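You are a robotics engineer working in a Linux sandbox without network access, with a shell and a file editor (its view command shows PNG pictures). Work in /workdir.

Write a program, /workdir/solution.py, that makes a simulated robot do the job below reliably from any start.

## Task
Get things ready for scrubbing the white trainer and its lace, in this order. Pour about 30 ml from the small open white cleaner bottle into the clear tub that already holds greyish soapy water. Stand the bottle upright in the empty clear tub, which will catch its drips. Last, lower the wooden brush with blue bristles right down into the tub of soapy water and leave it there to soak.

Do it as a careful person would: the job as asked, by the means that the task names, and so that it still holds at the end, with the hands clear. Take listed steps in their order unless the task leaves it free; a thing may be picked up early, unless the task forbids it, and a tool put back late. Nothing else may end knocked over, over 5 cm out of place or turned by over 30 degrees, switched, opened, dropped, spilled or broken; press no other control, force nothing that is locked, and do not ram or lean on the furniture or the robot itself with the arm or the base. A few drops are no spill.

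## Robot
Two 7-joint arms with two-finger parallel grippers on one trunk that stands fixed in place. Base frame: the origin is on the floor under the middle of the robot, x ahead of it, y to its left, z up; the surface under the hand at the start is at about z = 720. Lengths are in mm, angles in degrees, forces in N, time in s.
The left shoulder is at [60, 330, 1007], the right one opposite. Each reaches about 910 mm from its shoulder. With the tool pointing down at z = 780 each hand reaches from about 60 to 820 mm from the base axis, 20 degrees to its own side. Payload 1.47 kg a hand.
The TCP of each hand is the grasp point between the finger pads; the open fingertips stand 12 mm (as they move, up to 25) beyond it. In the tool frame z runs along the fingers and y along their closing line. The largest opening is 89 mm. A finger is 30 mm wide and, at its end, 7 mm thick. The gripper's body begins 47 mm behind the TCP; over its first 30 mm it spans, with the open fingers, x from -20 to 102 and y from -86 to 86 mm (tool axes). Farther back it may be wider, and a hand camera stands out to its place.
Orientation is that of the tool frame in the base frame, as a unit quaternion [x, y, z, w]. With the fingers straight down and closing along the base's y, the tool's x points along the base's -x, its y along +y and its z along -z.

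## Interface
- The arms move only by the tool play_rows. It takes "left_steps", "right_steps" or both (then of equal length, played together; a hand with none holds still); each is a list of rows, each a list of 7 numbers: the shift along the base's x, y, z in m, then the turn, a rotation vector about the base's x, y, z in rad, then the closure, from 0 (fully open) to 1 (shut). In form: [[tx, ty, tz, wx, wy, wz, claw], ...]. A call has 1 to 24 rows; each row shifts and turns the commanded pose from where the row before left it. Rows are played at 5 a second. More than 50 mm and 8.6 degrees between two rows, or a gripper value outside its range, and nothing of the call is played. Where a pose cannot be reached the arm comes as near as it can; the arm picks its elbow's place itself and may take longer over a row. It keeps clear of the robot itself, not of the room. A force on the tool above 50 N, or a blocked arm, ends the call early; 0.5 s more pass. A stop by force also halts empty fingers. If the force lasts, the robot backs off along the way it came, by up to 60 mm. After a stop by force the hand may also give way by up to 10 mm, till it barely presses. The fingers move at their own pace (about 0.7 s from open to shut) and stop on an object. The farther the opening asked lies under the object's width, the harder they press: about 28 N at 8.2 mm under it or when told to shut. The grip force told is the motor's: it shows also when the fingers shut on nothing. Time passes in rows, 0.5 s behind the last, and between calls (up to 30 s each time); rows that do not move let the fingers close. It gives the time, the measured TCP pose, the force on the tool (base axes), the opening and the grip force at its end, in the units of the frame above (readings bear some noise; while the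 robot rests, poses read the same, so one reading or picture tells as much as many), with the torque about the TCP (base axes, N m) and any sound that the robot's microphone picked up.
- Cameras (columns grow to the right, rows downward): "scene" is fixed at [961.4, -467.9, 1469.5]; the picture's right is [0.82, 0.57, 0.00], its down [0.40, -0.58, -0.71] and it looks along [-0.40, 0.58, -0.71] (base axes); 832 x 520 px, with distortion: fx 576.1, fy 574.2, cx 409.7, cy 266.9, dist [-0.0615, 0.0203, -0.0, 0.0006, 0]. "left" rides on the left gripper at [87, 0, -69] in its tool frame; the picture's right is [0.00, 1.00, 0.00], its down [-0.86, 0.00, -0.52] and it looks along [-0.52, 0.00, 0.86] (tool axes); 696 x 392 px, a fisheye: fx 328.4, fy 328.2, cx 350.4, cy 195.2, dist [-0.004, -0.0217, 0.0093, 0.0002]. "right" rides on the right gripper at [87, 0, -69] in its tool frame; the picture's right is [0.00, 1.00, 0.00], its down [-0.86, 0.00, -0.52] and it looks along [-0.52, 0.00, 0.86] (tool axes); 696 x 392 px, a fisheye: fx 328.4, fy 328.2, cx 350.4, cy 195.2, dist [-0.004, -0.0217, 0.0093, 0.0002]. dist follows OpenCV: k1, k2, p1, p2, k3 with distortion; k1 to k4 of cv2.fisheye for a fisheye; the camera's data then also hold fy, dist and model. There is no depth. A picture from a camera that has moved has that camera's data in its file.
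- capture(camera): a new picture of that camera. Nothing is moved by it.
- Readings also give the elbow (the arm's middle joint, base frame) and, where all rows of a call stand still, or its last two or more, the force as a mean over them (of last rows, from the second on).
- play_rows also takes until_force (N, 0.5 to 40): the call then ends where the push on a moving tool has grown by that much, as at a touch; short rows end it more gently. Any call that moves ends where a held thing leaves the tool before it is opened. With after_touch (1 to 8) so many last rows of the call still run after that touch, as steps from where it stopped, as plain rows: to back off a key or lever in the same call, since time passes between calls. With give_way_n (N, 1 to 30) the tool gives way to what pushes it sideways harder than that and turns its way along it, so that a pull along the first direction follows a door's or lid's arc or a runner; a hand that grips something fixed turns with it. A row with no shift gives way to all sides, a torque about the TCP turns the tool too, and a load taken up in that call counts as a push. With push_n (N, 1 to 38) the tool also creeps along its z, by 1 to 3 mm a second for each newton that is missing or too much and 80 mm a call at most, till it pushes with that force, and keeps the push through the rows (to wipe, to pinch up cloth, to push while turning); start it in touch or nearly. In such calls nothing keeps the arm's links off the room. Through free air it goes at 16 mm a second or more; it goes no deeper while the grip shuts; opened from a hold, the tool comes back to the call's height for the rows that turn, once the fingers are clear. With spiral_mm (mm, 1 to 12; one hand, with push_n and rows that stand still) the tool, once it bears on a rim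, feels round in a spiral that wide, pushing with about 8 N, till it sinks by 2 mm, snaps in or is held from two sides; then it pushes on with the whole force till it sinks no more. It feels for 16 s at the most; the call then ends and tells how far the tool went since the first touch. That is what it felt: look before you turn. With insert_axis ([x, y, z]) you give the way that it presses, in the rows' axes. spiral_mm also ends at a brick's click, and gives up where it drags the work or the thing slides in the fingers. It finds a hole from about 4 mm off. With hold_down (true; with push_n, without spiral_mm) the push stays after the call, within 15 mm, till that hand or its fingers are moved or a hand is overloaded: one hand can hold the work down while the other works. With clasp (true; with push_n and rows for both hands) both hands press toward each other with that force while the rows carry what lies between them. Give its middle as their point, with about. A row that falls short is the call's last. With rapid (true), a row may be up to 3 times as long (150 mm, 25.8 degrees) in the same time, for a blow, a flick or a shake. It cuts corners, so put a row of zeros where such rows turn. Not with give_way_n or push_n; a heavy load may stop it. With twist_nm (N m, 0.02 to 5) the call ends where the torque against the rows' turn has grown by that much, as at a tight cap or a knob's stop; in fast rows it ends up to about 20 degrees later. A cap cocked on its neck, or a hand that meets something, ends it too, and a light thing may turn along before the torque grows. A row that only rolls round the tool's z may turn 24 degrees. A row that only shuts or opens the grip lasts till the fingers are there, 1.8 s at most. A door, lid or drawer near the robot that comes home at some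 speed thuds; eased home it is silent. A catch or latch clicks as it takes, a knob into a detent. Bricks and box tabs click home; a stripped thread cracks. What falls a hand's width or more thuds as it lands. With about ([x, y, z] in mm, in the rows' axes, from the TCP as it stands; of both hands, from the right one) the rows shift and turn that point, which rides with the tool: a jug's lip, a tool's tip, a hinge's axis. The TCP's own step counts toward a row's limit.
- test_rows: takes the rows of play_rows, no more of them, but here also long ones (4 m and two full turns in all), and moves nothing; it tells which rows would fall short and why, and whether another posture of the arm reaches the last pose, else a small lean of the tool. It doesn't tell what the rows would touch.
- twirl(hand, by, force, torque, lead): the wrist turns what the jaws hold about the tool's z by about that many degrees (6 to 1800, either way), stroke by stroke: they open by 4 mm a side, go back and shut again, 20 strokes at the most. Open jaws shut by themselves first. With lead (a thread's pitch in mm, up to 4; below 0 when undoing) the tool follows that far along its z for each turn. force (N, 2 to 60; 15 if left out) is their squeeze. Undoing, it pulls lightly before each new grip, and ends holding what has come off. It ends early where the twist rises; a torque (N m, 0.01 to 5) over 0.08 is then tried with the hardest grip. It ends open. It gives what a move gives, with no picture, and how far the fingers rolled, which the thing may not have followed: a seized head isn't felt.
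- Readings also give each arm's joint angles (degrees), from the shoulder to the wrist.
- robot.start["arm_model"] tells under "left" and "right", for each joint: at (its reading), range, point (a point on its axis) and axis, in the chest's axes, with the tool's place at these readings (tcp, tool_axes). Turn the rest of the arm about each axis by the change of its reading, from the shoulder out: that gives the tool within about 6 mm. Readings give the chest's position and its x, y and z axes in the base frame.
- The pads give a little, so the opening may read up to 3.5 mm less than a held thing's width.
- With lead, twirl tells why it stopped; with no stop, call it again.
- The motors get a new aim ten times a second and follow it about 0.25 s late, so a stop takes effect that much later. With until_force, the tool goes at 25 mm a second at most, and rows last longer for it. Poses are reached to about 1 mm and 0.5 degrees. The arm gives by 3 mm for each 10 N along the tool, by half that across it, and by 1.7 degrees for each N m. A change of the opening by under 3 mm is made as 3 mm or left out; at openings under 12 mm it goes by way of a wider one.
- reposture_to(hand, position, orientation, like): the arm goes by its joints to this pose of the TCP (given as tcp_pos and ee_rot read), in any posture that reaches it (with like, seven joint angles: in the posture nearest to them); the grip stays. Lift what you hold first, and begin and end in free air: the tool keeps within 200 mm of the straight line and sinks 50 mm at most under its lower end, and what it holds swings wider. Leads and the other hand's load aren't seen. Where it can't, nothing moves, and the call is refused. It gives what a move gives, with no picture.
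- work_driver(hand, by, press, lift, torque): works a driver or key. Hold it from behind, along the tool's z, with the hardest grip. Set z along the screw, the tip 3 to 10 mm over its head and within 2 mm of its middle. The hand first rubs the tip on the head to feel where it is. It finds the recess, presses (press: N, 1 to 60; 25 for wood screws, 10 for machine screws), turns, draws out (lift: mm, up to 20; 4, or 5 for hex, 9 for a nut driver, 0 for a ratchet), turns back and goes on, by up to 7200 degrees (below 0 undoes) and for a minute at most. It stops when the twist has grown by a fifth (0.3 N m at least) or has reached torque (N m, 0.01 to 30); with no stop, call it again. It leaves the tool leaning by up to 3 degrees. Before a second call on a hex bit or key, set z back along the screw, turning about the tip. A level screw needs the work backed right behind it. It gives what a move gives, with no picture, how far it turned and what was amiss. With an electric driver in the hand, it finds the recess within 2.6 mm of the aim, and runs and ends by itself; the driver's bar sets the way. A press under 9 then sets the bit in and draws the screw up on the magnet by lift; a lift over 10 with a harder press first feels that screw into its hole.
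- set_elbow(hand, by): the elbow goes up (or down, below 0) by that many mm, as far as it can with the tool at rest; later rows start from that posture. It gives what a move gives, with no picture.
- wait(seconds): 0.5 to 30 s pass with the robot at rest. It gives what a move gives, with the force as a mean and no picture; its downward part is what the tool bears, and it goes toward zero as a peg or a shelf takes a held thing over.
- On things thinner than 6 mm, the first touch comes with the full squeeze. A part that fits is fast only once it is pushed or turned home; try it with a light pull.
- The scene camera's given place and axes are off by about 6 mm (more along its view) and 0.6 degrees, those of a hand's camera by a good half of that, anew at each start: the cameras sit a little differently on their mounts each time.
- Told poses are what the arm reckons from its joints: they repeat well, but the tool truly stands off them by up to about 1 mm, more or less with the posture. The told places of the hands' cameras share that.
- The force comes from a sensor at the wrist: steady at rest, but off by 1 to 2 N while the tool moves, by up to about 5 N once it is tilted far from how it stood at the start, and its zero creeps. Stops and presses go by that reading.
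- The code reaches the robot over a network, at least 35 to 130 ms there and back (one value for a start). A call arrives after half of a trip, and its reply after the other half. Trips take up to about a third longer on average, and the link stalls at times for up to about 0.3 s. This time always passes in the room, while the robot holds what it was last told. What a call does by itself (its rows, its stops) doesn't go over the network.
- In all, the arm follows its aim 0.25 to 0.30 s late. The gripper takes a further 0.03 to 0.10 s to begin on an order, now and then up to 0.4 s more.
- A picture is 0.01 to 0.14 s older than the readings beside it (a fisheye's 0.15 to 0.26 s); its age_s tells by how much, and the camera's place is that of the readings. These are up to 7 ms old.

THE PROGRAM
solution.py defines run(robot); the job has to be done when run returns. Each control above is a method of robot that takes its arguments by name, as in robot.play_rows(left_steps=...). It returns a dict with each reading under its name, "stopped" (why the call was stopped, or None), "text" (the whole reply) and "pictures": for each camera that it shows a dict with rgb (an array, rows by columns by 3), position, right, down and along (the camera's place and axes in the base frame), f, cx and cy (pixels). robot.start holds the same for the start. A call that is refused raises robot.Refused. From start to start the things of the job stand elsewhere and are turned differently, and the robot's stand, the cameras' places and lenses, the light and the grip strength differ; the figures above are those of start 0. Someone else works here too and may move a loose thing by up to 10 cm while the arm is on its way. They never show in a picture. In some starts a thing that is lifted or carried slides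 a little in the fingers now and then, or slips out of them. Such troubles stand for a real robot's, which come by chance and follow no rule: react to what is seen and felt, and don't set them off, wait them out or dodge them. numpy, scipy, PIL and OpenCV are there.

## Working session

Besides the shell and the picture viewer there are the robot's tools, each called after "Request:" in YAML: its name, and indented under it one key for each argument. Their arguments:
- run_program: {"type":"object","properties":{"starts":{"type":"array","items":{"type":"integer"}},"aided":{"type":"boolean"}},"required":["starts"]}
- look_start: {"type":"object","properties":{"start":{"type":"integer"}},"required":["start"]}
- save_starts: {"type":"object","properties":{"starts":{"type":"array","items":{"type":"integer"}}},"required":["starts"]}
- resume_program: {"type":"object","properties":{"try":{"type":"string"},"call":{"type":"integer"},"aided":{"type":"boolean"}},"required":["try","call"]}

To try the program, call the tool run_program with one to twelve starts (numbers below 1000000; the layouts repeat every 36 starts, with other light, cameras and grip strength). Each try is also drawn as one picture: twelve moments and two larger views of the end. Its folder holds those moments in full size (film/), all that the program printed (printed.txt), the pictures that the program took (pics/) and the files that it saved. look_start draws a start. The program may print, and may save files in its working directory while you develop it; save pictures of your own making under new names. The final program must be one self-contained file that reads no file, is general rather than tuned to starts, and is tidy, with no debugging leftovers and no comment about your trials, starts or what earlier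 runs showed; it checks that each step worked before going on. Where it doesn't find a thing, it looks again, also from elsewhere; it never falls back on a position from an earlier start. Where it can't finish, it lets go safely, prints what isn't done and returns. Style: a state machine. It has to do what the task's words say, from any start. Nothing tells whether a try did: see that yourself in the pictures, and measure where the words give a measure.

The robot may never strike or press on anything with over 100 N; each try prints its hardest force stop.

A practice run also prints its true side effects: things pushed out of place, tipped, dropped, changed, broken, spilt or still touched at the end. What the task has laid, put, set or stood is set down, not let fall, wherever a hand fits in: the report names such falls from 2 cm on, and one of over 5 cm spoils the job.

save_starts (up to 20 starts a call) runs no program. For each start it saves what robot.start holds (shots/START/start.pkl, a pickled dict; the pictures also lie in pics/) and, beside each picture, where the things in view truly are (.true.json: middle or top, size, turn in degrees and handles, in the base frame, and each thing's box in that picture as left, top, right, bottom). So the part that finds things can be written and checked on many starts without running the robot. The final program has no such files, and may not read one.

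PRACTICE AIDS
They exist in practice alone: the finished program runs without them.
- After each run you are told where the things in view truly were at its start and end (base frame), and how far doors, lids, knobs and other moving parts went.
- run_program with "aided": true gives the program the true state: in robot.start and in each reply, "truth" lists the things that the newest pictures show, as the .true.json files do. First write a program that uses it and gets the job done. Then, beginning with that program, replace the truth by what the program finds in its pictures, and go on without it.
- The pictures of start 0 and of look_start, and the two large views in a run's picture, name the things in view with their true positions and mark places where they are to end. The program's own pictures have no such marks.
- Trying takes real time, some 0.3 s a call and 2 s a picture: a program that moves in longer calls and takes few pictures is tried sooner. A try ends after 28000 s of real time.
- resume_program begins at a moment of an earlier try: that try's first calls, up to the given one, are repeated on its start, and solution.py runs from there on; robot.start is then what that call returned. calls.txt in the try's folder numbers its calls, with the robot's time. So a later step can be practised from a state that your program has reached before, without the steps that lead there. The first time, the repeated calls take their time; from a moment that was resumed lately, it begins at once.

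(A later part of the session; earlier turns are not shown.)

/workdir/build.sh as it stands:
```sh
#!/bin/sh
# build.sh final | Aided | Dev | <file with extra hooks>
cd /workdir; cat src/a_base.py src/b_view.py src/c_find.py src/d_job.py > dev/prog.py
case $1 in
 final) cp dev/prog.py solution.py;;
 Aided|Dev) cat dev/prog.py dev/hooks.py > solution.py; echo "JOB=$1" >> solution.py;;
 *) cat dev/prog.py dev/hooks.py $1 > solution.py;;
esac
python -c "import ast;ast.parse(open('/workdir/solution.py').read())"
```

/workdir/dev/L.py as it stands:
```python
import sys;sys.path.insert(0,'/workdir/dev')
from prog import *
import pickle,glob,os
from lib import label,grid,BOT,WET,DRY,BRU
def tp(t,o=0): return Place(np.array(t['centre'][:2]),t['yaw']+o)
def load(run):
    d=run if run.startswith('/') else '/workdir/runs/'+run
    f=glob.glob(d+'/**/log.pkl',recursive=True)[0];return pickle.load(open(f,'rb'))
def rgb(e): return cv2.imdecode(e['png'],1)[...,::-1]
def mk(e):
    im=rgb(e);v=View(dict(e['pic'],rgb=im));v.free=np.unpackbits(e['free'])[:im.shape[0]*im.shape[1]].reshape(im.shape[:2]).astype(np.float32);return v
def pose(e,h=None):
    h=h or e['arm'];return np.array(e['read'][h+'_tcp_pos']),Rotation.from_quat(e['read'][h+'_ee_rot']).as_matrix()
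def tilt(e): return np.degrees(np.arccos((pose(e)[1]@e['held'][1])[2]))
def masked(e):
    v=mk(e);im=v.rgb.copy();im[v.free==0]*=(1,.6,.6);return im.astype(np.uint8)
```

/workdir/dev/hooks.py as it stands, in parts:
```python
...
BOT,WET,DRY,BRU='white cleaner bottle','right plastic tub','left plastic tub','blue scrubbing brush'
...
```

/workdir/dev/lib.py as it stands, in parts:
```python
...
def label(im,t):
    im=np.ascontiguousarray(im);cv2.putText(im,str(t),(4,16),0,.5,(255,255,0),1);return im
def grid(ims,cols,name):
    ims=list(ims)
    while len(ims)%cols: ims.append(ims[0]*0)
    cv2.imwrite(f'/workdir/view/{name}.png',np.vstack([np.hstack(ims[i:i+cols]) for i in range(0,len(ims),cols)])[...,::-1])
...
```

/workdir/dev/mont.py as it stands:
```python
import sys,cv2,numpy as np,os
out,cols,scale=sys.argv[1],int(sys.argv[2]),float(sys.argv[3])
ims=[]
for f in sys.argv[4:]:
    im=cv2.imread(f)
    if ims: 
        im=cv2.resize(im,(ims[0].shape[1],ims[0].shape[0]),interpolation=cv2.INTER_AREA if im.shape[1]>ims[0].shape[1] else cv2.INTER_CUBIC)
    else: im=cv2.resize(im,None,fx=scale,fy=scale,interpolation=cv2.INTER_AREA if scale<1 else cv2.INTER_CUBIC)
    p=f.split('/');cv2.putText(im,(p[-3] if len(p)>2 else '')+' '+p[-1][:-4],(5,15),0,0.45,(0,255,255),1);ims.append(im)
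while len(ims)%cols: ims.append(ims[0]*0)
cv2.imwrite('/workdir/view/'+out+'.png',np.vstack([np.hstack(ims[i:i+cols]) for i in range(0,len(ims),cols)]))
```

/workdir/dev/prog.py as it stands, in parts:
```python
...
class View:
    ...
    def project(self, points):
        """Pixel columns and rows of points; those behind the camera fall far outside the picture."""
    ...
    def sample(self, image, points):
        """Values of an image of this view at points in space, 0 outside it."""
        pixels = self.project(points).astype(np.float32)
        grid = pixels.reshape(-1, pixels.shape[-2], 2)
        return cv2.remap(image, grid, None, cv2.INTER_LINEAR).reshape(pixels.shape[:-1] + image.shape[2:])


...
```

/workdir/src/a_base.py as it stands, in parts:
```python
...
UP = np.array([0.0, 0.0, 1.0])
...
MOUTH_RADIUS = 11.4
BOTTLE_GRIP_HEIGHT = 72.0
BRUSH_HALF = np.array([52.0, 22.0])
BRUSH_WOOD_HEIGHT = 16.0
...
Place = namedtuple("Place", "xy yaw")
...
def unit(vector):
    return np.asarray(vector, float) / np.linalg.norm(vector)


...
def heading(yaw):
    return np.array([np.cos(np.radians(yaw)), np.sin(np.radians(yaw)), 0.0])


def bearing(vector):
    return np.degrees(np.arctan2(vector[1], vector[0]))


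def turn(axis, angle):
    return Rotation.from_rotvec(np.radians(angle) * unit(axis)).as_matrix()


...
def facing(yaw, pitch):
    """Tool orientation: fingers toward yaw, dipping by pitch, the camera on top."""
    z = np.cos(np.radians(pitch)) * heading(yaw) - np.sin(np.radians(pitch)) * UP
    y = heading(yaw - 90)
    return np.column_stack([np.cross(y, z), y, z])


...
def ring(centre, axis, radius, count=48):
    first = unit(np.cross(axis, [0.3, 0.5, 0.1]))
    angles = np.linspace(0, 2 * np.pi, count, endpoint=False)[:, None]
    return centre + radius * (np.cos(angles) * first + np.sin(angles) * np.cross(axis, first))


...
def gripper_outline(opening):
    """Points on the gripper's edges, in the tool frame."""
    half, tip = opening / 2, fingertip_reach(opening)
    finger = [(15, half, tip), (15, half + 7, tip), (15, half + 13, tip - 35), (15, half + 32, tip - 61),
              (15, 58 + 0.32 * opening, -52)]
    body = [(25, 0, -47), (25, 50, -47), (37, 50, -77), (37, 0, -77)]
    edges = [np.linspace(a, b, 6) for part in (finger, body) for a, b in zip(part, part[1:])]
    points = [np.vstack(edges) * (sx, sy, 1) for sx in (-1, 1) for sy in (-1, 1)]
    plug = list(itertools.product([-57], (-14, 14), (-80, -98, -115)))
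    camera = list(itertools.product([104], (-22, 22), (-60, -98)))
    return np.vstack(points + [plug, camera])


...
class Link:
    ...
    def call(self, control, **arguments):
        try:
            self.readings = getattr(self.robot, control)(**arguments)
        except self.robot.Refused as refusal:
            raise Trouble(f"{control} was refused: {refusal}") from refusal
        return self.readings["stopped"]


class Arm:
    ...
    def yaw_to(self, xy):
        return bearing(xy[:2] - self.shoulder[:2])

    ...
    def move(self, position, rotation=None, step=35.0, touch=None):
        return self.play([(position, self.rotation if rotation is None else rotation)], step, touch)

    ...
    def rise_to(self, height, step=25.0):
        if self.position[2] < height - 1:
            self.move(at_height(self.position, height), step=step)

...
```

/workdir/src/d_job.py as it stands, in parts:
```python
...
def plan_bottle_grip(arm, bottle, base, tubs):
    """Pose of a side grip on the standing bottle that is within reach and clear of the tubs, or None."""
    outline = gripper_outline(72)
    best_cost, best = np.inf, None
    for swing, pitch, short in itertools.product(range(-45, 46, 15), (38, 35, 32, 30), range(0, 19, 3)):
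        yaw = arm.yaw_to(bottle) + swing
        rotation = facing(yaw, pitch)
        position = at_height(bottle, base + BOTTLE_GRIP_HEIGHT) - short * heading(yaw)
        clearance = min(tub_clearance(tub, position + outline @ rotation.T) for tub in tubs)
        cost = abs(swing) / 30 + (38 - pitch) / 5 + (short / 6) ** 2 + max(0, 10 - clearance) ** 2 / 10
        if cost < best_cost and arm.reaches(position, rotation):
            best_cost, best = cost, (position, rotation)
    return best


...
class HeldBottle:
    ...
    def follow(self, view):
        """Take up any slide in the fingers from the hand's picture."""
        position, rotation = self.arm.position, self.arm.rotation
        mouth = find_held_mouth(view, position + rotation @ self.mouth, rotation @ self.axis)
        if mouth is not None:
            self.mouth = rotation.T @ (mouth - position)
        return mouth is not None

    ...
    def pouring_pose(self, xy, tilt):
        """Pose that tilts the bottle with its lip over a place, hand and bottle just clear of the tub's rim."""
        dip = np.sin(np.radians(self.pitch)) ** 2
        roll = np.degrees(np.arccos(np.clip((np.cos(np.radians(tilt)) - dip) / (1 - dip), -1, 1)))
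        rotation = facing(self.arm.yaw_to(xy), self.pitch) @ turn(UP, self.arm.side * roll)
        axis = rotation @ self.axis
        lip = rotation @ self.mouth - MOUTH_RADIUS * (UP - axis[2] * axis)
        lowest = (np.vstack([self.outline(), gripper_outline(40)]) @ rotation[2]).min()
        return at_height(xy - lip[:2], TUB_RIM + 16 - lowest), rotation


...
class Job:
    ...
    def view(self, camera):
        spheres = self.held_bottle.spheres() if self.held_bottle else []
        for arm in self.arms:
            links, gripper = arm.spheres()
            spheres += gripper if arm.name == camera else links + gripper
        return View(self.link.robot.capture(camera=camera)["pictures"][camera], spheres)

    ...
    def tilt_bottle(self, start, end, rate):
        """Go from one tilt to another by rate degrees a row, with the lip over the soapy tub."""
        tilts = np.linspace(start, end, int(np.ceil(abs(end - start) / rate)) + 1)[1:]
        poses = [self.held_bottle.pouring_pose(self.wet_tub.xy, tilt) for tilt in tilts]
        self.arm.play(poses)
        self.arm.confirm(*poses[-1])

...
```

Request:
run_program:
  starts: [0]
  aided: true

```text
start 0: the program ran to its end; ended at 97 s after 62 calls; force stops 0; side effects: spilled 4 ml or g; cleaner bottle is still touched; something was spilt; picture: runs/011_start0/film.png
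truly, at the start (base frame, mm): white cleaner bottle middle [848.0, -51.0, 777.0], turned -92.0 degrees; right plastic tub middle [590.0, 67.0, 751.0], turned -96.0 degrees; left plastic tub middle [665.0, -136.0, 751.0], turned 82.0 degrees; blue scrubbing brush middle [863.0, 192.0, 737.0], turned 77.0 degrees; purple toothbrush middle [624.0, 211.0, 728.0], turned 40.0 degrees; black suede brush middle [680.0, 309.0, 730.0], turned -20.0 degrees; white shoelace middle [605.0, 479.0, 735.0]
truly, at the end (base frame, mm): white cleaner bottle middle [770.0, -58.0, 878.0], turned -87.0 degrees; right plastic tub middle [590.0, 67.0, 751.0], turned -96.0 degrees; left plastic tub middle [665.0, -136.0, 751.0], turned 82.0 degrees; blue scrubbing brush middle [863.0, 192.0, 737.0], turned 77.0 degrees; white bottle cap middle [950.0, 20.0, 734.0], turned -90.0 degrees; black polishing block middle [973.0, -127.0, 742.0], turned -94.0 degrees; sponge middle [780.0, -280.0, 736.0]; pale soft brush middle [900.0, -300.0, 737.0], turned -98.0 degrees; white shoelace middle [605.0, 479.0, 735.0]; purple toothbrush middle [624.0, 211.0, 728.0], turned 40.0 degrees; green toothbrush middle [990.0, -320.0, 728.0], turned -86.0 degrees; black suede brush middle [680.0, 309.0, 730.0], turned -20.0 degrees; spray bottle trigger middle [1108.0, -272.0, 945.0], turned to -0.0 degrees (shut 0.0, open 20.0); unlaced white trainer middle [730.0, 536.0, 773.0], turned -138.0 degrees; red cloth middle [789.0, 404.0, 733.0], its own corners [[621.0, 409.0, 743.0], [802.0, 394.0, 725.0], [881.0, 487.0, 723.0], [838.0, 413.0, 773.0]], 45% lying open; spray bottle middle [1140.0, -290.0, 855.0], turned -30.0 degrees
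truly, parts that move: spray bottle trigger turns from 0 (shut) to 20 (open) degrees: -0 at the start, -0 to -0 on the way, -0 at the end; small spray bottle trigger turns from 0 (shut) to 20 (open) degrees: -0 at the start, -0 to -0 on the way, -0 at the end
right [] t 96.8
```

```bash
cd /workdir/dev; cat >> L.py <<'E'
def crop(e,k=2.5,gain=1.3):
    v=mk(e);p,R=pose(e);u=v.project(p+R@e['held'][0])
    c=cv2.getRectSubPix(v.rgb,(110,110),tuple(u));c=cv2.resize(c,None,fx=k,fy=k,interpolation=cv2.INTER_CUBIC)
    return label(np.clip(c*gain,0,255).astype(np.uint8),f'{tilt(e):.1f}')
E
python - <<'E'
from L import *
log,mv,d=load('011_start0');P=[e for e in log if 'shot' in e['stack']]
print([m[2]['right_mean force'][2] for m in mv if 'shot' in m[1]]);print([e['held'][0].round(1) for e in P]);print([e['truth'][BOT]['tilt'] for e in P])
a=np.hstack([crop(e,1.58) for e in P[1:9]]);b=np.hstack([rgb(P[4]),rgb(P[8])])
grid([np.vstack([a,b[:,:a.shape[1]]])],1,'a')
E
```

```text
[-1.11, -1.15, -1.21, -1.37, -1.14, -1.09, -1.3, -1.3, -1.04]
[array([ 35.2,  -3.5, -26.2]), array([ 35. ,  -3.1, -26.4]), array([ 19.3,  -5.3, -27.2]), array([ 19.5,  -5.6, -27.2]), array([ 19.4,  -5.6, -27.1]), array([ 11.7,  -2.6, -23.2]), array([ 12.2,  -3.1, -23.9]), array([  8.7,  -2.1, -22.2]), array([  8.4,  -1.9, -22.1])]
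[0, 65, 68, 71, 87, 78, 71, 65, 10]
```

View /workdir/view/a.png

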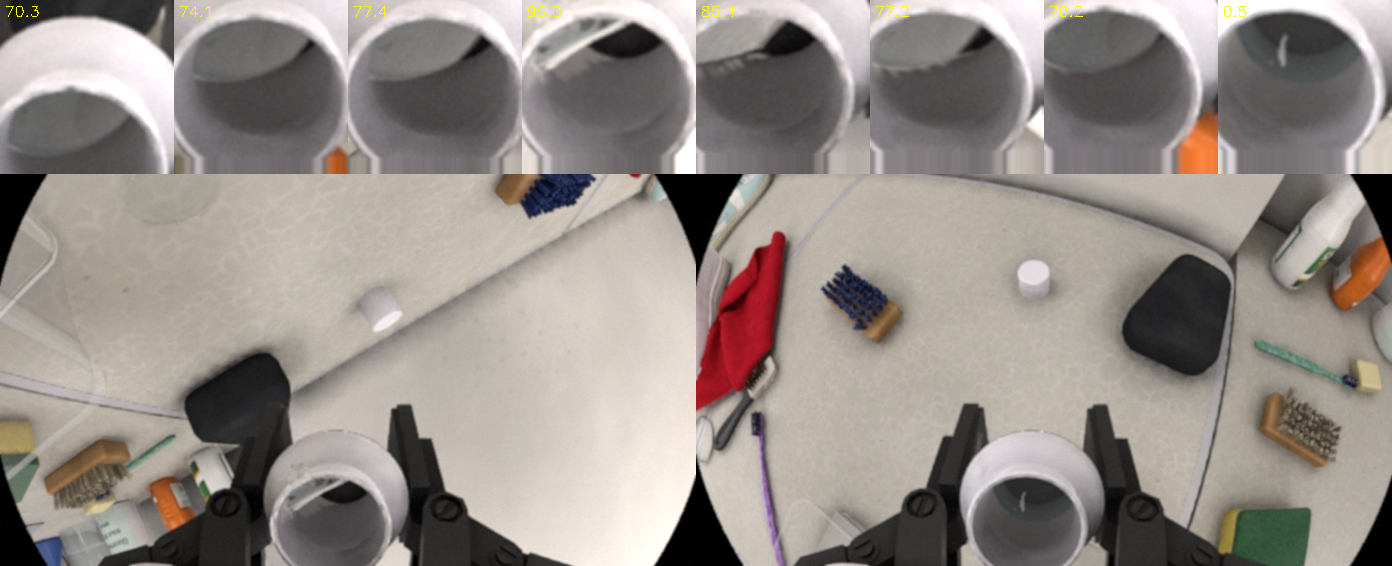

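```bash
cd /workdir/dev; python - <<'E'
from L import *
for r in ('011_start0','010_start0','010_start12'):
  log,mv,d=load(r);print(r);last=None
  for e in log:
    if e['held'] and e['cam']!='scene':
        p,R=pose(e);t=e['truth'][BOT];c=R.T@(np.array(t['centre'])-p)
        if last is None or np.linalg.norm(c-last)>1.8 or r[2]=='1': print(e['call'],e['read']['t'],c.round(1),t['tilt'],round(tilt(e),1),e['read'][e['arm']+'_grip_width'],e['read'][e['arm']+'_grasp_force']);last=c
print(t)
E
cut -c1-60 ../runs/011_start0/calls.txt | sed -n 26,64p | tr '\n' ';'
```

```text
011_start0
33 37.5 [-11.4   0.3   9.1] 0 0.0 38.8 28.1
38 44.1 [-11.5   0.    8.8] 0 0.6 38.8 27.8
41 51.9 [-9.7 -1.2  6.7] 65 70.3 38.4 27.5
44 56.8 [-9.7 -1.2  6.5] 68 74.1 38.4 27.7
47 61.5 [-10.   -1.2   7. ] 71 77.4 38.4 28.1
50 73.0 [-8.5 -0.5  6.9] 87 95.0 38.4 27.7
53 79.2 [-9.3 -1.2  6.5] 78 85.4 38.4 28.2
56 84.9 [-9.5 -1.3  6.6] 71 77.2 38.4 28.0
59 90.5 [-10.3  -1.9   6.9] 65 70.2 38.4 27.9
62 96.8 [-11.7  -0.4   6.7] 10 0.5 38.4 27.9
010_start0
33 37.4 [-11.1  -0.2   7. ] 0 0.0 38.8 28.0
42 52.0 [-9.  -1.5  6.7] 50 50.0 38.8 27.8
010_start12
33 36.0 [-4.2 -0.5 18.1] 0 0.0 40.0 27.9
53 57.8 [-7.4 -0.1 15.7] 0 nan 38.4 27.9
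57 63.8 [-9.6  0.6 16.3] 2 0.6 38.4 27.3
{'name': 'white cleaner bottle', 'centre': [666.0, -25.0, 848.0], 'size': [40.0, 40.0, 114.0], 'yaw': -62.0, 'tilt': 106, 'foot_top_z': [808.0, 888.0]}
26 29.0 s play_rows;27 32.8 s play_rows;28 33.9 s wait;29 34.0 s capture;30 34.2 s capture;31 36.4 s play_rows;32 37.5 s wait;33 37.6 s capture;34 40.0 s play_rows;35 41.0 s play_rows;36 42.5 s play_rows;37 44.1 s wait;38 44.2 s capture;39 48.7 s play_rows;40 51.9 s wait;41 52.0 s capture;42 53.6 s play_rows;43 56.8 s wait;44 56.9 s capture;45 58.4 s play_rows;46 61.5 s wait;47 61.7 s capture;48 66.4 s play_rows;49 73.0 s wait;50 73.2 s capture;51 76.1 s play_rows;52 79.2 s wait;53 79.3 s capture;54 81.8 s play_rows;55 84.9 s wait;56 85.0 s capture;57 87.3 s play_rows;58 90.5 s wait;59 90.6 s capture;60 95.2 s play_rows;61 96.8 s wait;62 97.0 s capture;/workdir/dev/L.py:14: RuntimeWarning: invalid value encountered in arccos
  def tilt(e): return np.degrees(np.arccos((pose(e)[1]@e['held'][1])[2]))
```

```bash
cd /workdir
python - <<'E'
f='src/d_job.py';s=open(f).read()
s=s.replace("(38, 35, 32, 30), range(0, 19, 3)","(35, 32, 30), range(0, 19, 3)").replace("(38 - pitch) / 5","(35 - pitch) / 5")
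old=s[s.index("        dip = np.sin"):s.index("        axis = rotation @ self.axis\n        lip")]
new='''        rotation = turn(heading(0), self.arm.side * tilt) @ facing(0, self.pitch)
        rotation = turn(UP, self.arm.yaw_to(xy) - bearing(rotation[:, 2])) @ rotation
'''
s=s.replace(old,new).replace("TUB_RIM + 16 - lowest","TUB_RIM + 10 - lowest")
open(f,'w').write(s)
f='src/a_base.py';s=open(f).read()
s=s.replace("    return np.vstack(points + [plug, camera])","    return np.vstack(points + [plug, camera, ring(-250 * UP, UP, 55, 12)])")
open(f,'w').write(s)
E
cat > dev/x1.py <<'E'
class X(Aided):
    def shot(s,t):
        s.link.call('wait',seconds=t);v=s.view(s.arm.name)
    def pour(s):
        s.arm.rise_to(930);s.wet_tub=Place(np.array([430.,-s.arm.side*130.]),0)
        b=s.link.robot.start['truth'];F={848:96,904:120,735:92,889:100,924:96,903:120}.get(int([t for t in b if t['name']==BOT][0]['centre'][0]),96)
        s.arm.move(*s.held_bottle.pouring_pose(s.wet_tub.xy,0));s.shot(1);t=0
        for a,w in [(a,2.5) for a in (50,60,66,70,73,76,79,82,85,88)]+[(F,2),(F,2),(F,4),(F,8),(85,2.5),(76,2.5),(0,1)]:
            if a!=t: s.tilt_bottle(t,a,4 if t==0 or a==0 else 1)
            t=a;s.shot(w)
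        s.steps_done=3;print(F)
        return None
JOB=X
E
./build.sh dev/x1.py
```

```text
(no output)
```

Request:
run_program:
  starts: [0,12,3,2]
  aided: true

```text
start 0: the program ran to its end; ended at 137 s after 86 calls; force stops 0; side effects: spilled 26 ml or g; suds tub was pushed out of place; cleaner bottle is still touched; something was spilt; picture: runs/012_start0/film.png
truly, at the start (base frame, mm): white cleaner bottle middle [848.0, -51.0, 777.0], turned -92.0 degrees; right plastic tub middle [590.0, 67.0, 751.0], turned -96.0 degrees; left plastic tub middle [665.0, -136.0, 751.0], turned 82.0 degrees; blue scrubbing brush middle [863.0, 192.0, 737.0], turned 77.0 degrees; purple toothbrush middle [624.0, 211.0, 728.0], turned 40.0 degrees; black suede brush middle [680.0, 309.0, 730.0], turned -20.0 degrees; white shoelace middle [605.0, 479.0, 735.0]
truly, at the end (base frame, mm): white cleaner bottle middle [433.0, 128.0, 794.0], turned -56.0 degrees; right plastic tub middle [333.0, 144.0, 751.0], turned -98.0 degrees; left plastic tub middle [665.0, -136.0, 751.0], turned 82.0 degrees; blue scrubbing brush middle [863.0, 192.0, 737.0], turned 77.0 degrees; purple toothbrush middle [624.0, 211.0, 728.0], turned 40.0 degrees; white shoelace middle [605.0, 479.0, 735.0]; black suede brush middle [680.0, 309.0, 730.0], turned -20.0 degrees; unlaced white trainer middle [730.0, 536.0, 773.0], turned -138.0 degrees; red cloth middle [789.0, 404.0, 733.0], its own corners [[621.0, 409.0, 743.0], [802.0, 394.0, 725.0], [881.0, 487.0, 723.0], [838.0, 413.0, 773.0]], 45% lying open
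truly, parts that move: spray bottle trigger turns from 0 (shut) to 20 (open) degrees: -0 at the start, -0 to -0 on the way, -0 at the end; small spray bottle trigger turns from 0 (shut) to 20 (open) degrees: -0 at the start, -0 to -0 on the way, -0 at the end
96
right [] t 137.2

start 12: the program ran to its end; ended at 209 s after 156 calls; force stops 0; side effects: cleaner bottle tipped; spilled 52 ml or g; cleaner bottle was dropped, not set down; something was spilt; picture: runs/012_start12/film.png
truly, at the start (base frame, mm): white cleaner bottle middle [904.0, 66.0, 777.0], turned -5.0 degrees; right plastic tub middle [613.0, -12.0, 751.0], turned -76.0 degrees; left plastic tub middle [659.0, -190.0, 751.0], turned -104.0 degrees; blue scrubbing brush middle [808.0, 166.0, 737.0], turned 113.0 degrees; purple toothbrush middle [574.0, 161.0, 728.0], turned 40.0 degrees; black suede brush middle [630.0, 259.0, 730.0], turned -20.0 degrees; white shoelace middle [555.0, 429.0, 735.0]
truly, at the end (base frame, mm): white cleaner bottle middle [868.0, 52.0, 740.0], turned -49.0 degrees; right plastic tub middle [613.0, -12.0, 751.0], turned -76.0 degrees; left plastic tub middle [659.0, -190.0, 751.0], turned -104.0 degrees; blue scrubbing brush middle [808.0, 166.0, 737.0], turned 113.0 degrees; white bottle cap middle [900.0, -30.0, 734.0], turned -90.0 degrees; black polishing block middle [923.0, -177.0, 742.0], turned -94.0 degrees; black suede brush middle [630.0, 259.0, 730.0], turned -20.0 degrees; purple toothbrush middle [574.0, 161.0, 728.0], turned 40.0 degrees; red cloth middle [739.0, 354.0, 733.0], its own corners [[571.0, 359.0, 743.0], [752.0, 344.0, 725.0], [831.0, 437.0, 723.0], [788.0, 363.0, 773.0]], 45% lying open; sponge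 middle [730.0, -330.0, 736.0]; spray bottle trigger middle [1058.0, -322.0, 945.0], turned to -0.0 degrees (shut 0.0, open 20.0)
truly, parts that move: spray bottle trigger turns from 0 (shut) to 20 (open) degrees: -0 at the start, -0 to -0 on the way, -0 at the end
pour: the left arm was stopped: stopped in row 23 (left hand): the arm was blocked (forearm on something outside); the commanded pose is now the measured one
take_bottle: the fingers shut to 0 mm
take_bottle: the fingers shut to 0 mm
take_bottle: the fingers shut to 0 mm
take_bottle: the fingers shut to 0 mm
take_bottle: the fingers shut to 0 mm
Not done: pouring the cleaner; standing the bottle in the empty tub; putting the brush in the soapy water
left [] t 208.6

start 3: the program ran to its end; ended at 132 s after 86 calls; force stops 0; side effects: spilled 15 ml or g; cleaner bottle is still touched; something was spilt; picture: runs/012_start3/film.png
truly, at the start (base frame, mm): white cleaner bottle middle [735.0, -82.0, 777.0], turned -34.0 degrees; right plastic tub middle [630.0, -40.0, 751.0], turned 0.0 degrees; left plastic tub middle [796.0, -204.0, 751.0], turned -88.0 degrees; blue scrubbing brush middle [843.0, 97.0, 737.0], turned -164.0 degrees; purple toothbrush middle [624.0, 111.0, 728.0], turned 40.0 degrees; white shoelace middle [605.0, 379.0, 735.0]; black suede brush middle [680.0, 209.0, 730.0], turned -20.0 degrees
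truly, at the end (base frame, mm): white cleaner bottle middle [431.0, 125.0, 855.0], turned -2.0 degrees; right plastic tub middle [630.0, -40.0, 751.0], turned 0.0 degrees; left plastic tub middle [796.0, -204.0, 751.0], turned -88.0 degrees; blue scrubbing brush middle [843.0, 97.0, 737.0], turned -164.0 degrees; purple toothbrush middle [624.0, 111.0, 728.0], turned 40.0 degrees; black suede brush middle [680.0, 209.0, 730.0], turned -20.0 degrees; white shoelace middle [605.0, 379.0, 735.0]; unlaced white trainer middle [730.0, 436.0, 773.0], turned -138.0 degrees; red cloth middle [789.0, 304.0, 733.0], its own corners [[621.0, 309.0, 743.0], [802.0, 294.0, 725.0], [880.0, 387.0, 723.0], [838.0, 313.0, 773.0]], 45% lying open
92
right [] t 131.7

start 2: the program ran to its end; ended at 137 s after 86 calls; force stops 0; side effects: spilled 49 ml or g; cleaner bottle is still touched; something was spilt; picture: runs/012_start2/film.png
truly, at the start (base frame, mm): white cleaner bottle middle [889.0, 25.0, 777.0], turned 115.0 degrees; right plastic tub middle [580.0, 10.0, 751.0], turned 0.0 degrees; left plastic tub middle [629.0, -173.0, 751.0], turned -81.0 degrees; blue scrubbing brush middle [762.0, 166.0, 737.0], turned 107.0 degrees; purple toothbrush middle [574.0, 161.0, 728.0], turned 40.0 degrees
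truly, at the end (base frame, mm): white cleaner bottle middle [434.0, -132.0, 848.0], turned 85.0 degrees; right plastic tub middle [580.0, 10.0, 751.0], turned 0.0 degrees; left plastic tub middle [629.0, -173.0, 751.0], turned -81.0 degrees; blue scrubbing brush middle [762.0, 166.0, 737.0], turned 107.0 degrees; purple toothbrush middle [574.0, 161.0, 728.0], turned 40.0 degrees; sponge middle [730.0, -330.0, 736.0]
truly, parts that move: spray bottle trigger turns from 0 (shut) to 20 (open) degrees: -0 at the start, -0 to -0 on the way, -0 at the end
100
left [] t 136.9
```

```bash
cd /workdir/dev; cat >> L.py <<'E'
def tilt(e): return np.degrees(np.arccos(np.clip((pose(e)[1]@e['held'][1])[2],-1,1)))
def crop(e,k=2.5,gain=1.2):
    v=mk(e);c=cv2.resize(v.rgb[220:350,280:410],None,fx=k,fy=k,interpolation=cv2.INTER_CUBIC)
    return label(np.clip(c*gain,0,255).astype(np.uint8),f'{tilt(e):.1f}/{e["truth"][BOT]["tilt"]}')
E
python - <<'E'
from L import *
ims=[]
for r in ('012_start0','012_start12','012_start3','012_start2'):
    log,mv,d=load(r);P=[e for e in log if 'shot' in e['stack']]
    print(r,P[0]['held'][0].round(1),len(P),pose(P[10])[0],P[10]['read'][P[0]['arm']+'_joint angles'])
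    P+=[P[0]]*18
    ims+=[crop(P[i],1.7) for i in (0,1,2,3,4,5,6,7,8,9,10,11,14,15,16,17)]
grid(ims,8,'a')
E
```

```text
012_start0 [ 35.3  -3.8 -24.3] 18 [473.1 127.2 862.2] [53.3, 56.1, -8.8, 120.9, -3.1, -85.9, -81.0]
012_start12 [ 45.6  -3.  -15.4] 11 [ 475.6 -113.7  862.6] [52.9, 55.7, -10.0, 122.6, -4.0, -87.0, -80.1]
012_start3 [ 31.6  -3.6 -17.6] 18 [466.9 123.5 862. ] [57.1, 56.2, -12.7, 122.5, -1.6, -86.8, -77.9]
012_start2 [ 39.4  -0.1 -17.6] 18 [ 472.4 -119.   862.1] [53.1, 55.9, -9.2, 122.2, -3.4, -87.0, -80.3]
```

View /workdir/view/a.png

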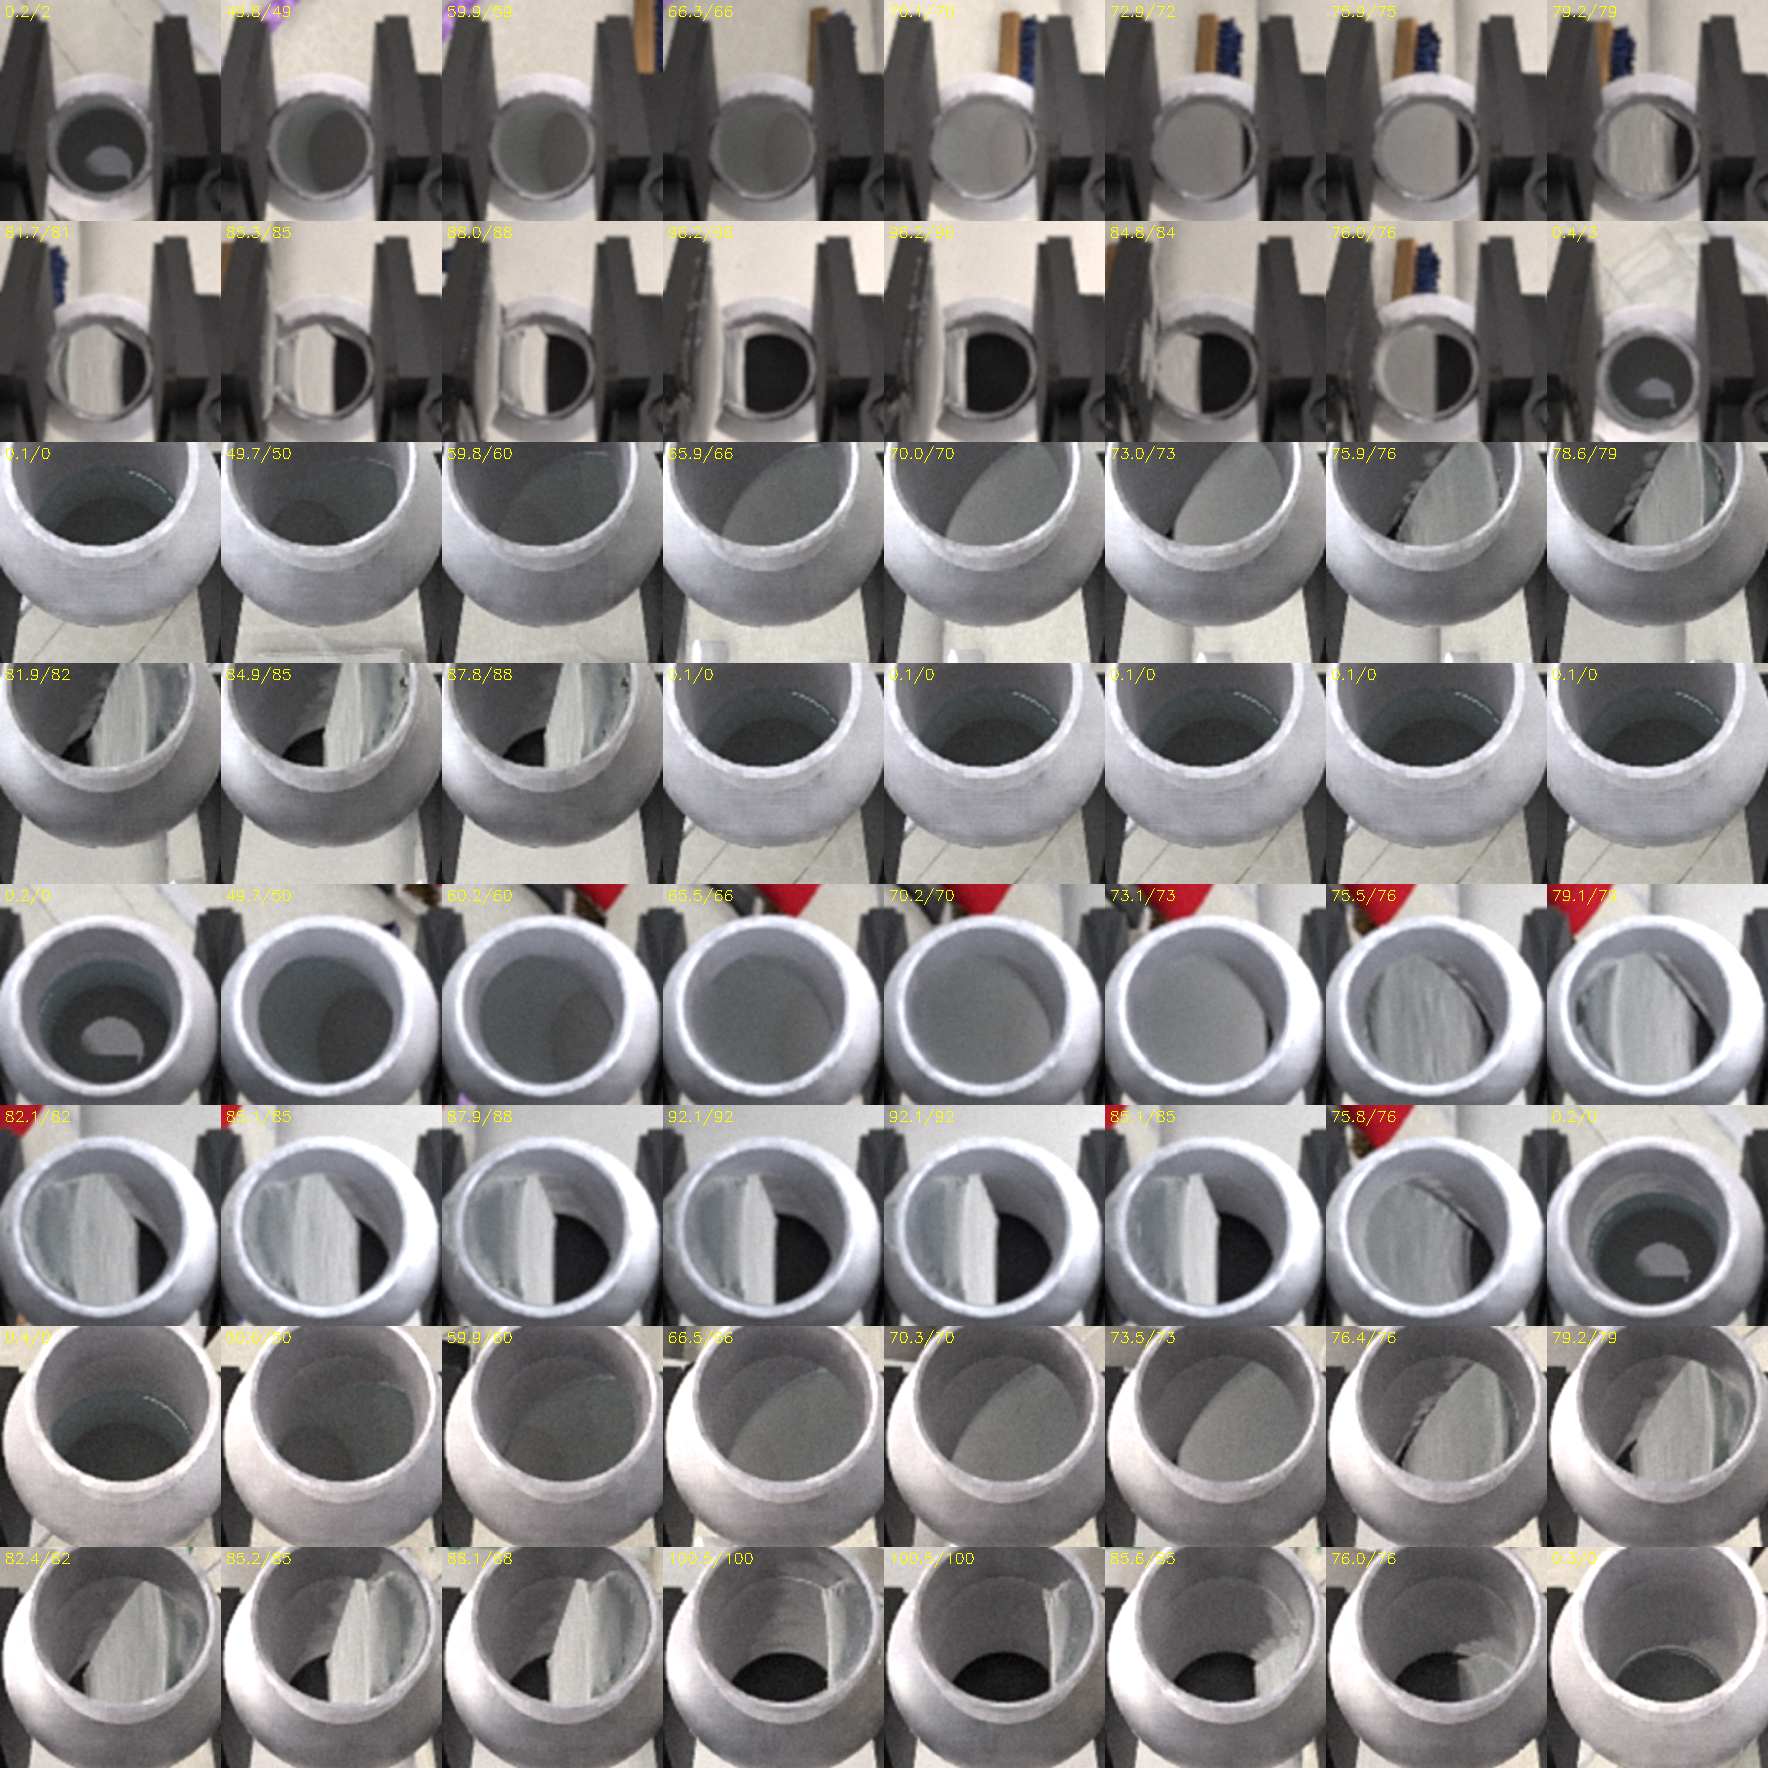

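```bash
cd /workdir/dev; python - <<'E'
from L import *
log,mv,d=load('012_start0')
for m in mv[19:30]: print(m[0],m[1][-3:],m[2]['t'],m[2]['right_tcp_pos'],m[2]['right_grip_width'],m[2]['right_grasp_force'],m[2]['right_contact_force'],m[2]['stopped'])
for e in log:
    if e['held'] and e['call']<46:
        p,R=pose(e);t=e['truth'][BOT];c=R.T@(np.array(t['centre'])-p);print(e['call'],c.round(1),t['tilt'],e['truth'][WET]['centre'])
E
ls ../runs/012_start0/film; cd ..; F=runs/012_start0/film; python dev/mont.py a 2 1 $(ls $F/* | sed -n 3,6p)
```

```text
play_rows ['rise_to', 'move', 'play'] 41.4 [848.0, -50.3, 890.6] 23.2 27.9 [0.6, 0.1, -1.3] None
play_rows ['rise_to', 'move', 'play'] 42.5 [848.1, -49.9, 930.4] 23.2 28.1 [0.7, 0.0, -1.3] None
play_rows ['pour', 'move', 'play'] 46.0 [432.0, 126.8, 862.3] 23.2 27.9 [1.0, 0.3, -1.4] None
wait ['run', 'pour', 'shot'] 47.6 [432.6, 127.9, 863.4] 23.2 28.0 [1.1, 0.4, -1.2] None
play_rows ['pour', 'tilt_bottle', 'play'] 51.0 [469.6, 122.2, 856.2] 23.2 27.9 [0.9, 0.8, -1.3] None
wait ['run', 'pour', 'shot'] 54.1 [469.4, 121.9, 855.5] 23.2 27.7 [1.2, 0.7, -1.6] None
play_rows ['pour', 'tilt_bottle', 'play'] 57.0 [474.2, 123.7, 848.0] 23.2 28.1 [1.2, 1.0, -2.0] None
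wait ['run', 'pour', 'shot'] 60.1 [474.2, 123.8, 848.3] 23.2 27.7 [1.4, 0.7, -2.0] None
play_rows ['pour', 'tilt_bottle', 'play'] 62.1 [474.5, 125.4, 849.5] 23.2 27.4 [1.5, 0.9, -1.4] None
wait ['run', 'pour', 'shot'] 65.3 [474.7, 125.3, 849.1] 23.2 28.1 [1.2, 0.8, -2.1] None
play_rows ['pour', 'tilt_bottle', 'play'] 66.9 [475.0, 125.0, 852.7] 23.2 28.1 [1.2, 1.0, -1.9] None
33 [-12.7  -0.4   8.5] 0 [590.0, 67.0, 751.0]
38 [-52.9  -0.4  40.2] 2 [333.0, 144.0, 751.0]
41 [-51.8  -1.6  40. ] 49 [333.0, 144.0, 751.0]
44 [-52.2  -1.6  39.9] 59 [333.0, 144.0, 751.0]
00_0s.png
01_13s.png
02_19s.png
03_29s.png
04_36s.png
05_48s.png
06_60s.png
07_71s.png
08_85s.png
09_105s.png
10_125s.png
11_137s.png
```

View /workdir/view/a.png

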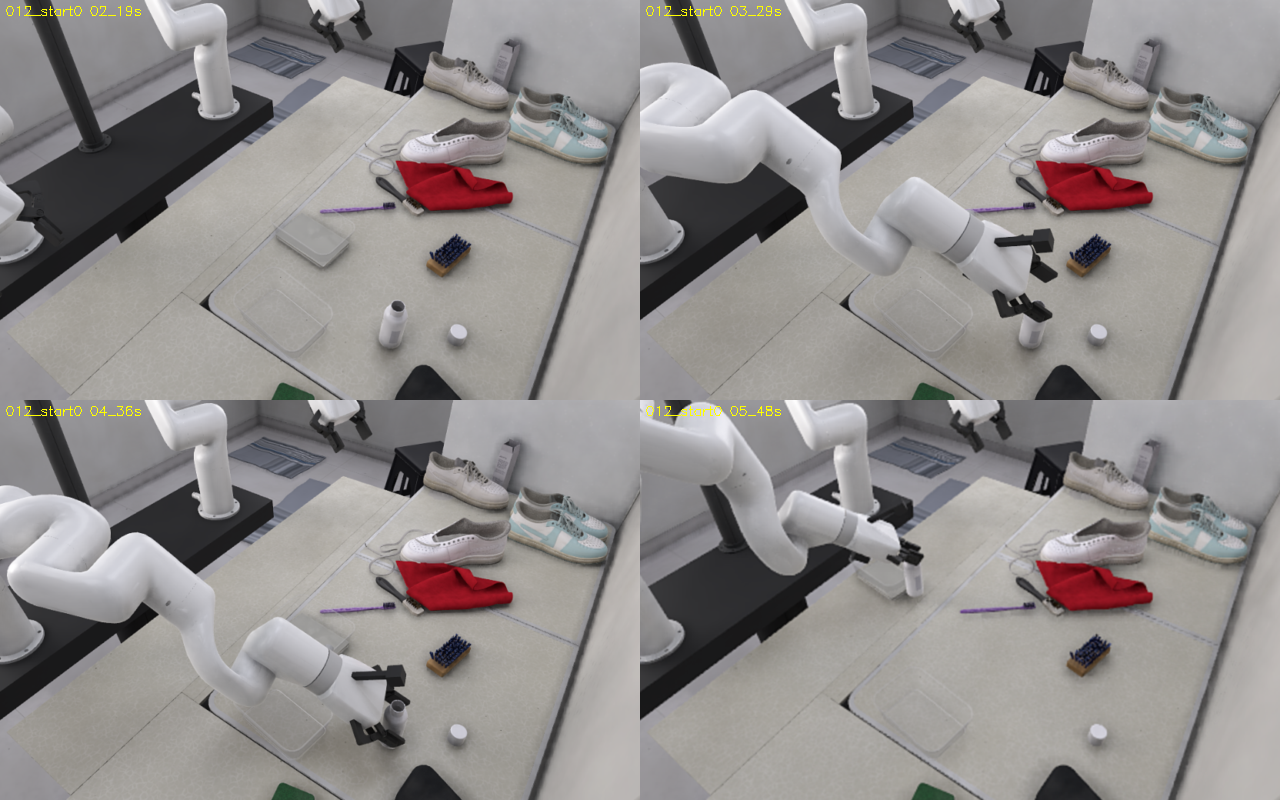

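```bash
cd /workdir
cat > src/c_find.py <<'E'


# ---------------------------------------------------------------- the held bottle

def polish(score, start, scale):
    """The nearby maximum of a score."""
    simplex = start + np.eye(len(start) + 1, len(start)) * scale
    fit = optimize.minimize(lambda x: -score(x), start, method="Nelder-Mead",
                            options={"initial_simplex": simplex, "xatol": 0.03, "fatol": 1e-3})
    return fit.x, -fit.fun


def find_mouth(view, guess, axis):
    """Middle of a near bottle's mouth, from the bright rim round its dark inside; None if that is not seen."""
    light = np.log(cv2.GaussianBlur(view.rgb.mean(axis=2), (0, 0), 0.7) + 10)
    rings = np.array([ring(np.zeros(3), axis, MOUTH_RADIUS + offset) for offset in (0, -1.2, 1.2)])

    def contrast(middles):
        rim, inner, outer = np.moveaxis(view.sample(light, middles[..., None, None, :] + rings), -2, 0)
        shown = np.minimum(inner, outer) > 2
        return (shown * (np.tanh(3 * (rim - inner)) + np.tanh(6 * np.minimum(rim - outer, rim - inner)))).mean(axis=-1)

    across = unit(np.cross(axis, np.cross(view.axes[0], axis)))
    steps = np.array(list(itertools.product(np.arange(-7, 7.1, 0.7), np.arange(-18, 18.1, 0.7), range(-18, 10, 3))))
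    middles = guess + steps @ np.array([across, np.cross(axis, across), axis])
    scores = np.concatenate([contrast(part) for part in np.array_split(middles, 4)])
    middle, score = polish(contrast, middles[scores.argmax()], 0.5)
    find_mouth.score = score
    return middle if score > 0.6 else None


def bottle_contents(tilt, level):
    """Ml in a tilted bottle whose cleaner crosses the inner bottom at level mm above the axis."""
    heights = np.arange(0.25, INNER_HEIGHTS[-1], 0.5)
    radii = np.interp(heights, INNER_HEIGHTS, INNER_RADII)
    depth = np.clip((level - heights / np.tan(np.radians(tilt))) / radii, -1, 1)
    return (radii ** 2 * (np.arccos(-depth) + depth * np.sqrt(1 - depth ** 2))).sum() * 0.5 / 1000


def read_contents(view, mouth, axis):
    """Ml in the tilted bottle, from the line where the cleaner meets its dark bottom; None while that is covered."""
    cell = 0.25
    steps = np.arange(-20, 20, cell)
    upward = unit(UP - axis[2] * axis)
    points = mouth - INNER_HEIGHTS[-1] * axis + steps[:, None, None] * upward + steps[:, None] * np.cross(axis, upward)
    rays = points - view.origin
    at_mouth = view.origin + rays * ((mouth - view.origin) @ axis / (rays @ axis))[..., None]
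    shown = ndimage.minimum_filter1d(np.linalg.norm(at_mouth - mouth, axis=-1) < MOUTH_RADIUS - 1, 13, axis=0)
    if shown.sum() < 200:
        return None
    grey = ndimage.gaussian_filter(view.sample(view.rgb.mean(axis=2), points), (1, 2))
    below, above = np.roll(grey, 6, axis=0), np.roll(grey, -6, axis=0)
    edge = shown * (above < 0.45 * below) * (np.roll(grey, -10, axis=0) < 0.45 * below)
    fall = -np.gradient(grey, axis=0) * ndimage.maximum_filter1d(edge, 5, axis=0)
    row = fall.sum(axis=1).argmax()
    read_contents.info = (steps[row], edge[row].sum() * cell)
    if edge[row].sum() * cell < 5:
        return None
    near = slice(max(row - 3, 0), row + 4)
    level = np.average(steps[near], weights=fall[near].sum(axis=1).clip(1e-6))
    return bottle_contents(np.degrees(np.arccos(axis[2])), level)
E
python - <<'E'
f='/workdir/src/a_base.py';s=open(f).read()
s=s.replace("BOTTLE_GRIP_HEIGHT = 72.0\n","INNER_HEIGHTS = (0, 84, 88, 92, 96, 112)\nINNER_RADII = (18.8, 18.8, 17.8, 15.0, 10.8, 10.8)\nBOTTLE_GRIP_HEIGHT = 72.0\n")
open(f,'w').write(s)
f='/workdir/src/d_job.py';s=open(f).read()
s=s.replace("find_held_mouth","find_mouth")
open(f,'w').write(s)
E
./build.sh Aided; cd dev; cat > t_gauge.py <<'E'
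from L import *
import time
for r in sys.argv[1:]:
    log,mv,d=load(r);P=[e for e in log if e['held'] and e['cam']!='scene' and tilt(e)>65];m=P[0]['held'][0];print(r)
    if r=='012_start0': m=m-50*P[0]['held'][1]
    o=[]
    for e in P:
        v=mk(e);p,R=pose(e);a=R@e['held'][1];t=time.time();mm=find_mouth(v,p+R@m,a)
        if mm is None: o.append(f'{tilt(e):.0f}: no mouth {find_mouth.score:.2f}');continue
        m=R.T@(mm-p);V=read_contents(v,mm,a)
        o.append(f'{tilt(e):.1f}: {V and round(V,1)} ({read_contents.info[1]:.0f},{find_mouth.score:.1f})')
    print(' | '.join(o),m.round(1),round(time.time()-t,2))
E
python t_gauge.py 012_start0 012_start12 012_start3 012_start2 011_start0 010_start0 010_start12
```

```text
012_start0
66: no mouth 0.59 | 70: no mouth 0.14 | 73: no mouth 0.15 | 76: no mouth 0.13 | 79: no mouth 0.18 | 82: no mouth 0.14 | 85: no mouth 0.32 | 88: no mouth 0.28 | 96.2: 27.0 (27,0.8) | 96.2: 27.1 (27,0.8) | 96.2: 27.1 (27,0.8) | 96.2: 27.1 (27,0.9) | 84.8: 13.1 (29,0.7) | 76.0: 17.1 (29,0.7) [-20.8  -5.2  17.3] 0.32
012_start12
65.9: None (0,1.7) | 70.0: None (0,1.7) | 73.0: None (2,1.6) | 75.9: None (2,1.6) | 78.6: None (5,1.5) | 81.9: 50.5 (10,1.5) | 84.9: 48.9 (11,1.4) | 87.8: 58.8 (12,1.4) [ 46.8  -2.  -16.9] 0.32
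012_start3
65.5: None (0,1.7) | 70.2: None (0,1.7) | 73.1: None (3,1.7) | 75.5: None (1,1.6) | 79.1: 59.3 (14,1.6) | 82.1: 56.4 (22,1.5) | 85.1: 66.8 (22,1.5) | 87.9: 44.2 (30,1.5) | 92.1: 59.7 (30,1.5) | 92.1: 59.8 (31,1.5) | 92.1: 59.8 (31,1.5) | 92.1: 59.8 (31,1.5) | 85.1: 36.1 (31,1.5) | 75.8: 45.5 (17,1.6) [ 32.6  -3.  -17.8] 0.29
012_start2
66.5: None (0,1.6) | 70.3: None (0,1.5) | 73.5: None (0,1.5) | 76.4: None (2,1.4) | 79.2: None (5,1.3) | 82.4: None (4,1.3) | 85.2: 51.0 (14,1.2) | 88.1: 61.0 (14,1.2) | 100.5: 35.2 (5,1.3) | 100.5: None (4,1.3) | 100.5: 33.4 (5,1.3) | 100.5: 33.1 (11,1.3) | 85.6: 8.5 (11,1.2) | 76.0: 9.1 (6,1.5) [ 39.9   0.4 -18.2] 0.3
011_start0
70.3: None (0,1.2) | 74.1: None (3,1.2) | 77.4: 23.1 (9,1.1) | 95.0: 34.6 (16,1.0) | 85.4: 17.6 (14,1.1) | 77.2: 19.6 (9,1.1) | 70.2: None (0,1.2) [ 28.2  -4.8 -34.6] 0.3
010_start0
65.4: 0.0 (21,1.7) | 67.7: 0.0 (20,1.7) | 70.4: None (0,1.6) | 72.8: None (3,1.6) | 75.4: 40.5 (16,1.6) | 78.1: 40.9 (19,1.6) | 79.8: 43.9 (22,1.6) | 83.1: 43.1 (26,1.6) | 85.3: 42.1 (31,1.6) | 87.8: 37.1 (34,1.6) | 98.5: 21.4 (23,1.6) | 103.7: 32.5 (15,1.3) [ 39.6  -4.4 -26.5] 0.29
010_start12
65.2: None (4,1.7) | 67.6: None (0,1.7) | 70.2: None (0,1.7) | 73.1: None (0,1.7) | 75.4: 43.7 (6,1.7) | 77.8: None (4,1.6) | 80.1: 48.1 (10,1.6) | 82.5: 47.5 (15,1.5) | 85.6: 41.1 (21,1.5) | 87.7: 37.9 (23,1.4) | 90.3: 30.6 (25,1.4) | 92.5: 23.9 (26,1.4) | 95.2: 17.5 (26,1.5) | 97.8: 14.1 (24,1.6) | 100.1: 19.2 (24,1.6) | 102.7: 28.1 (25,1.4) | 105.2: 36.9 (27,1.4) | 107.6: 48.4 (6,1.4) [ 41.   -2.1 -18.2] 0.22
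```

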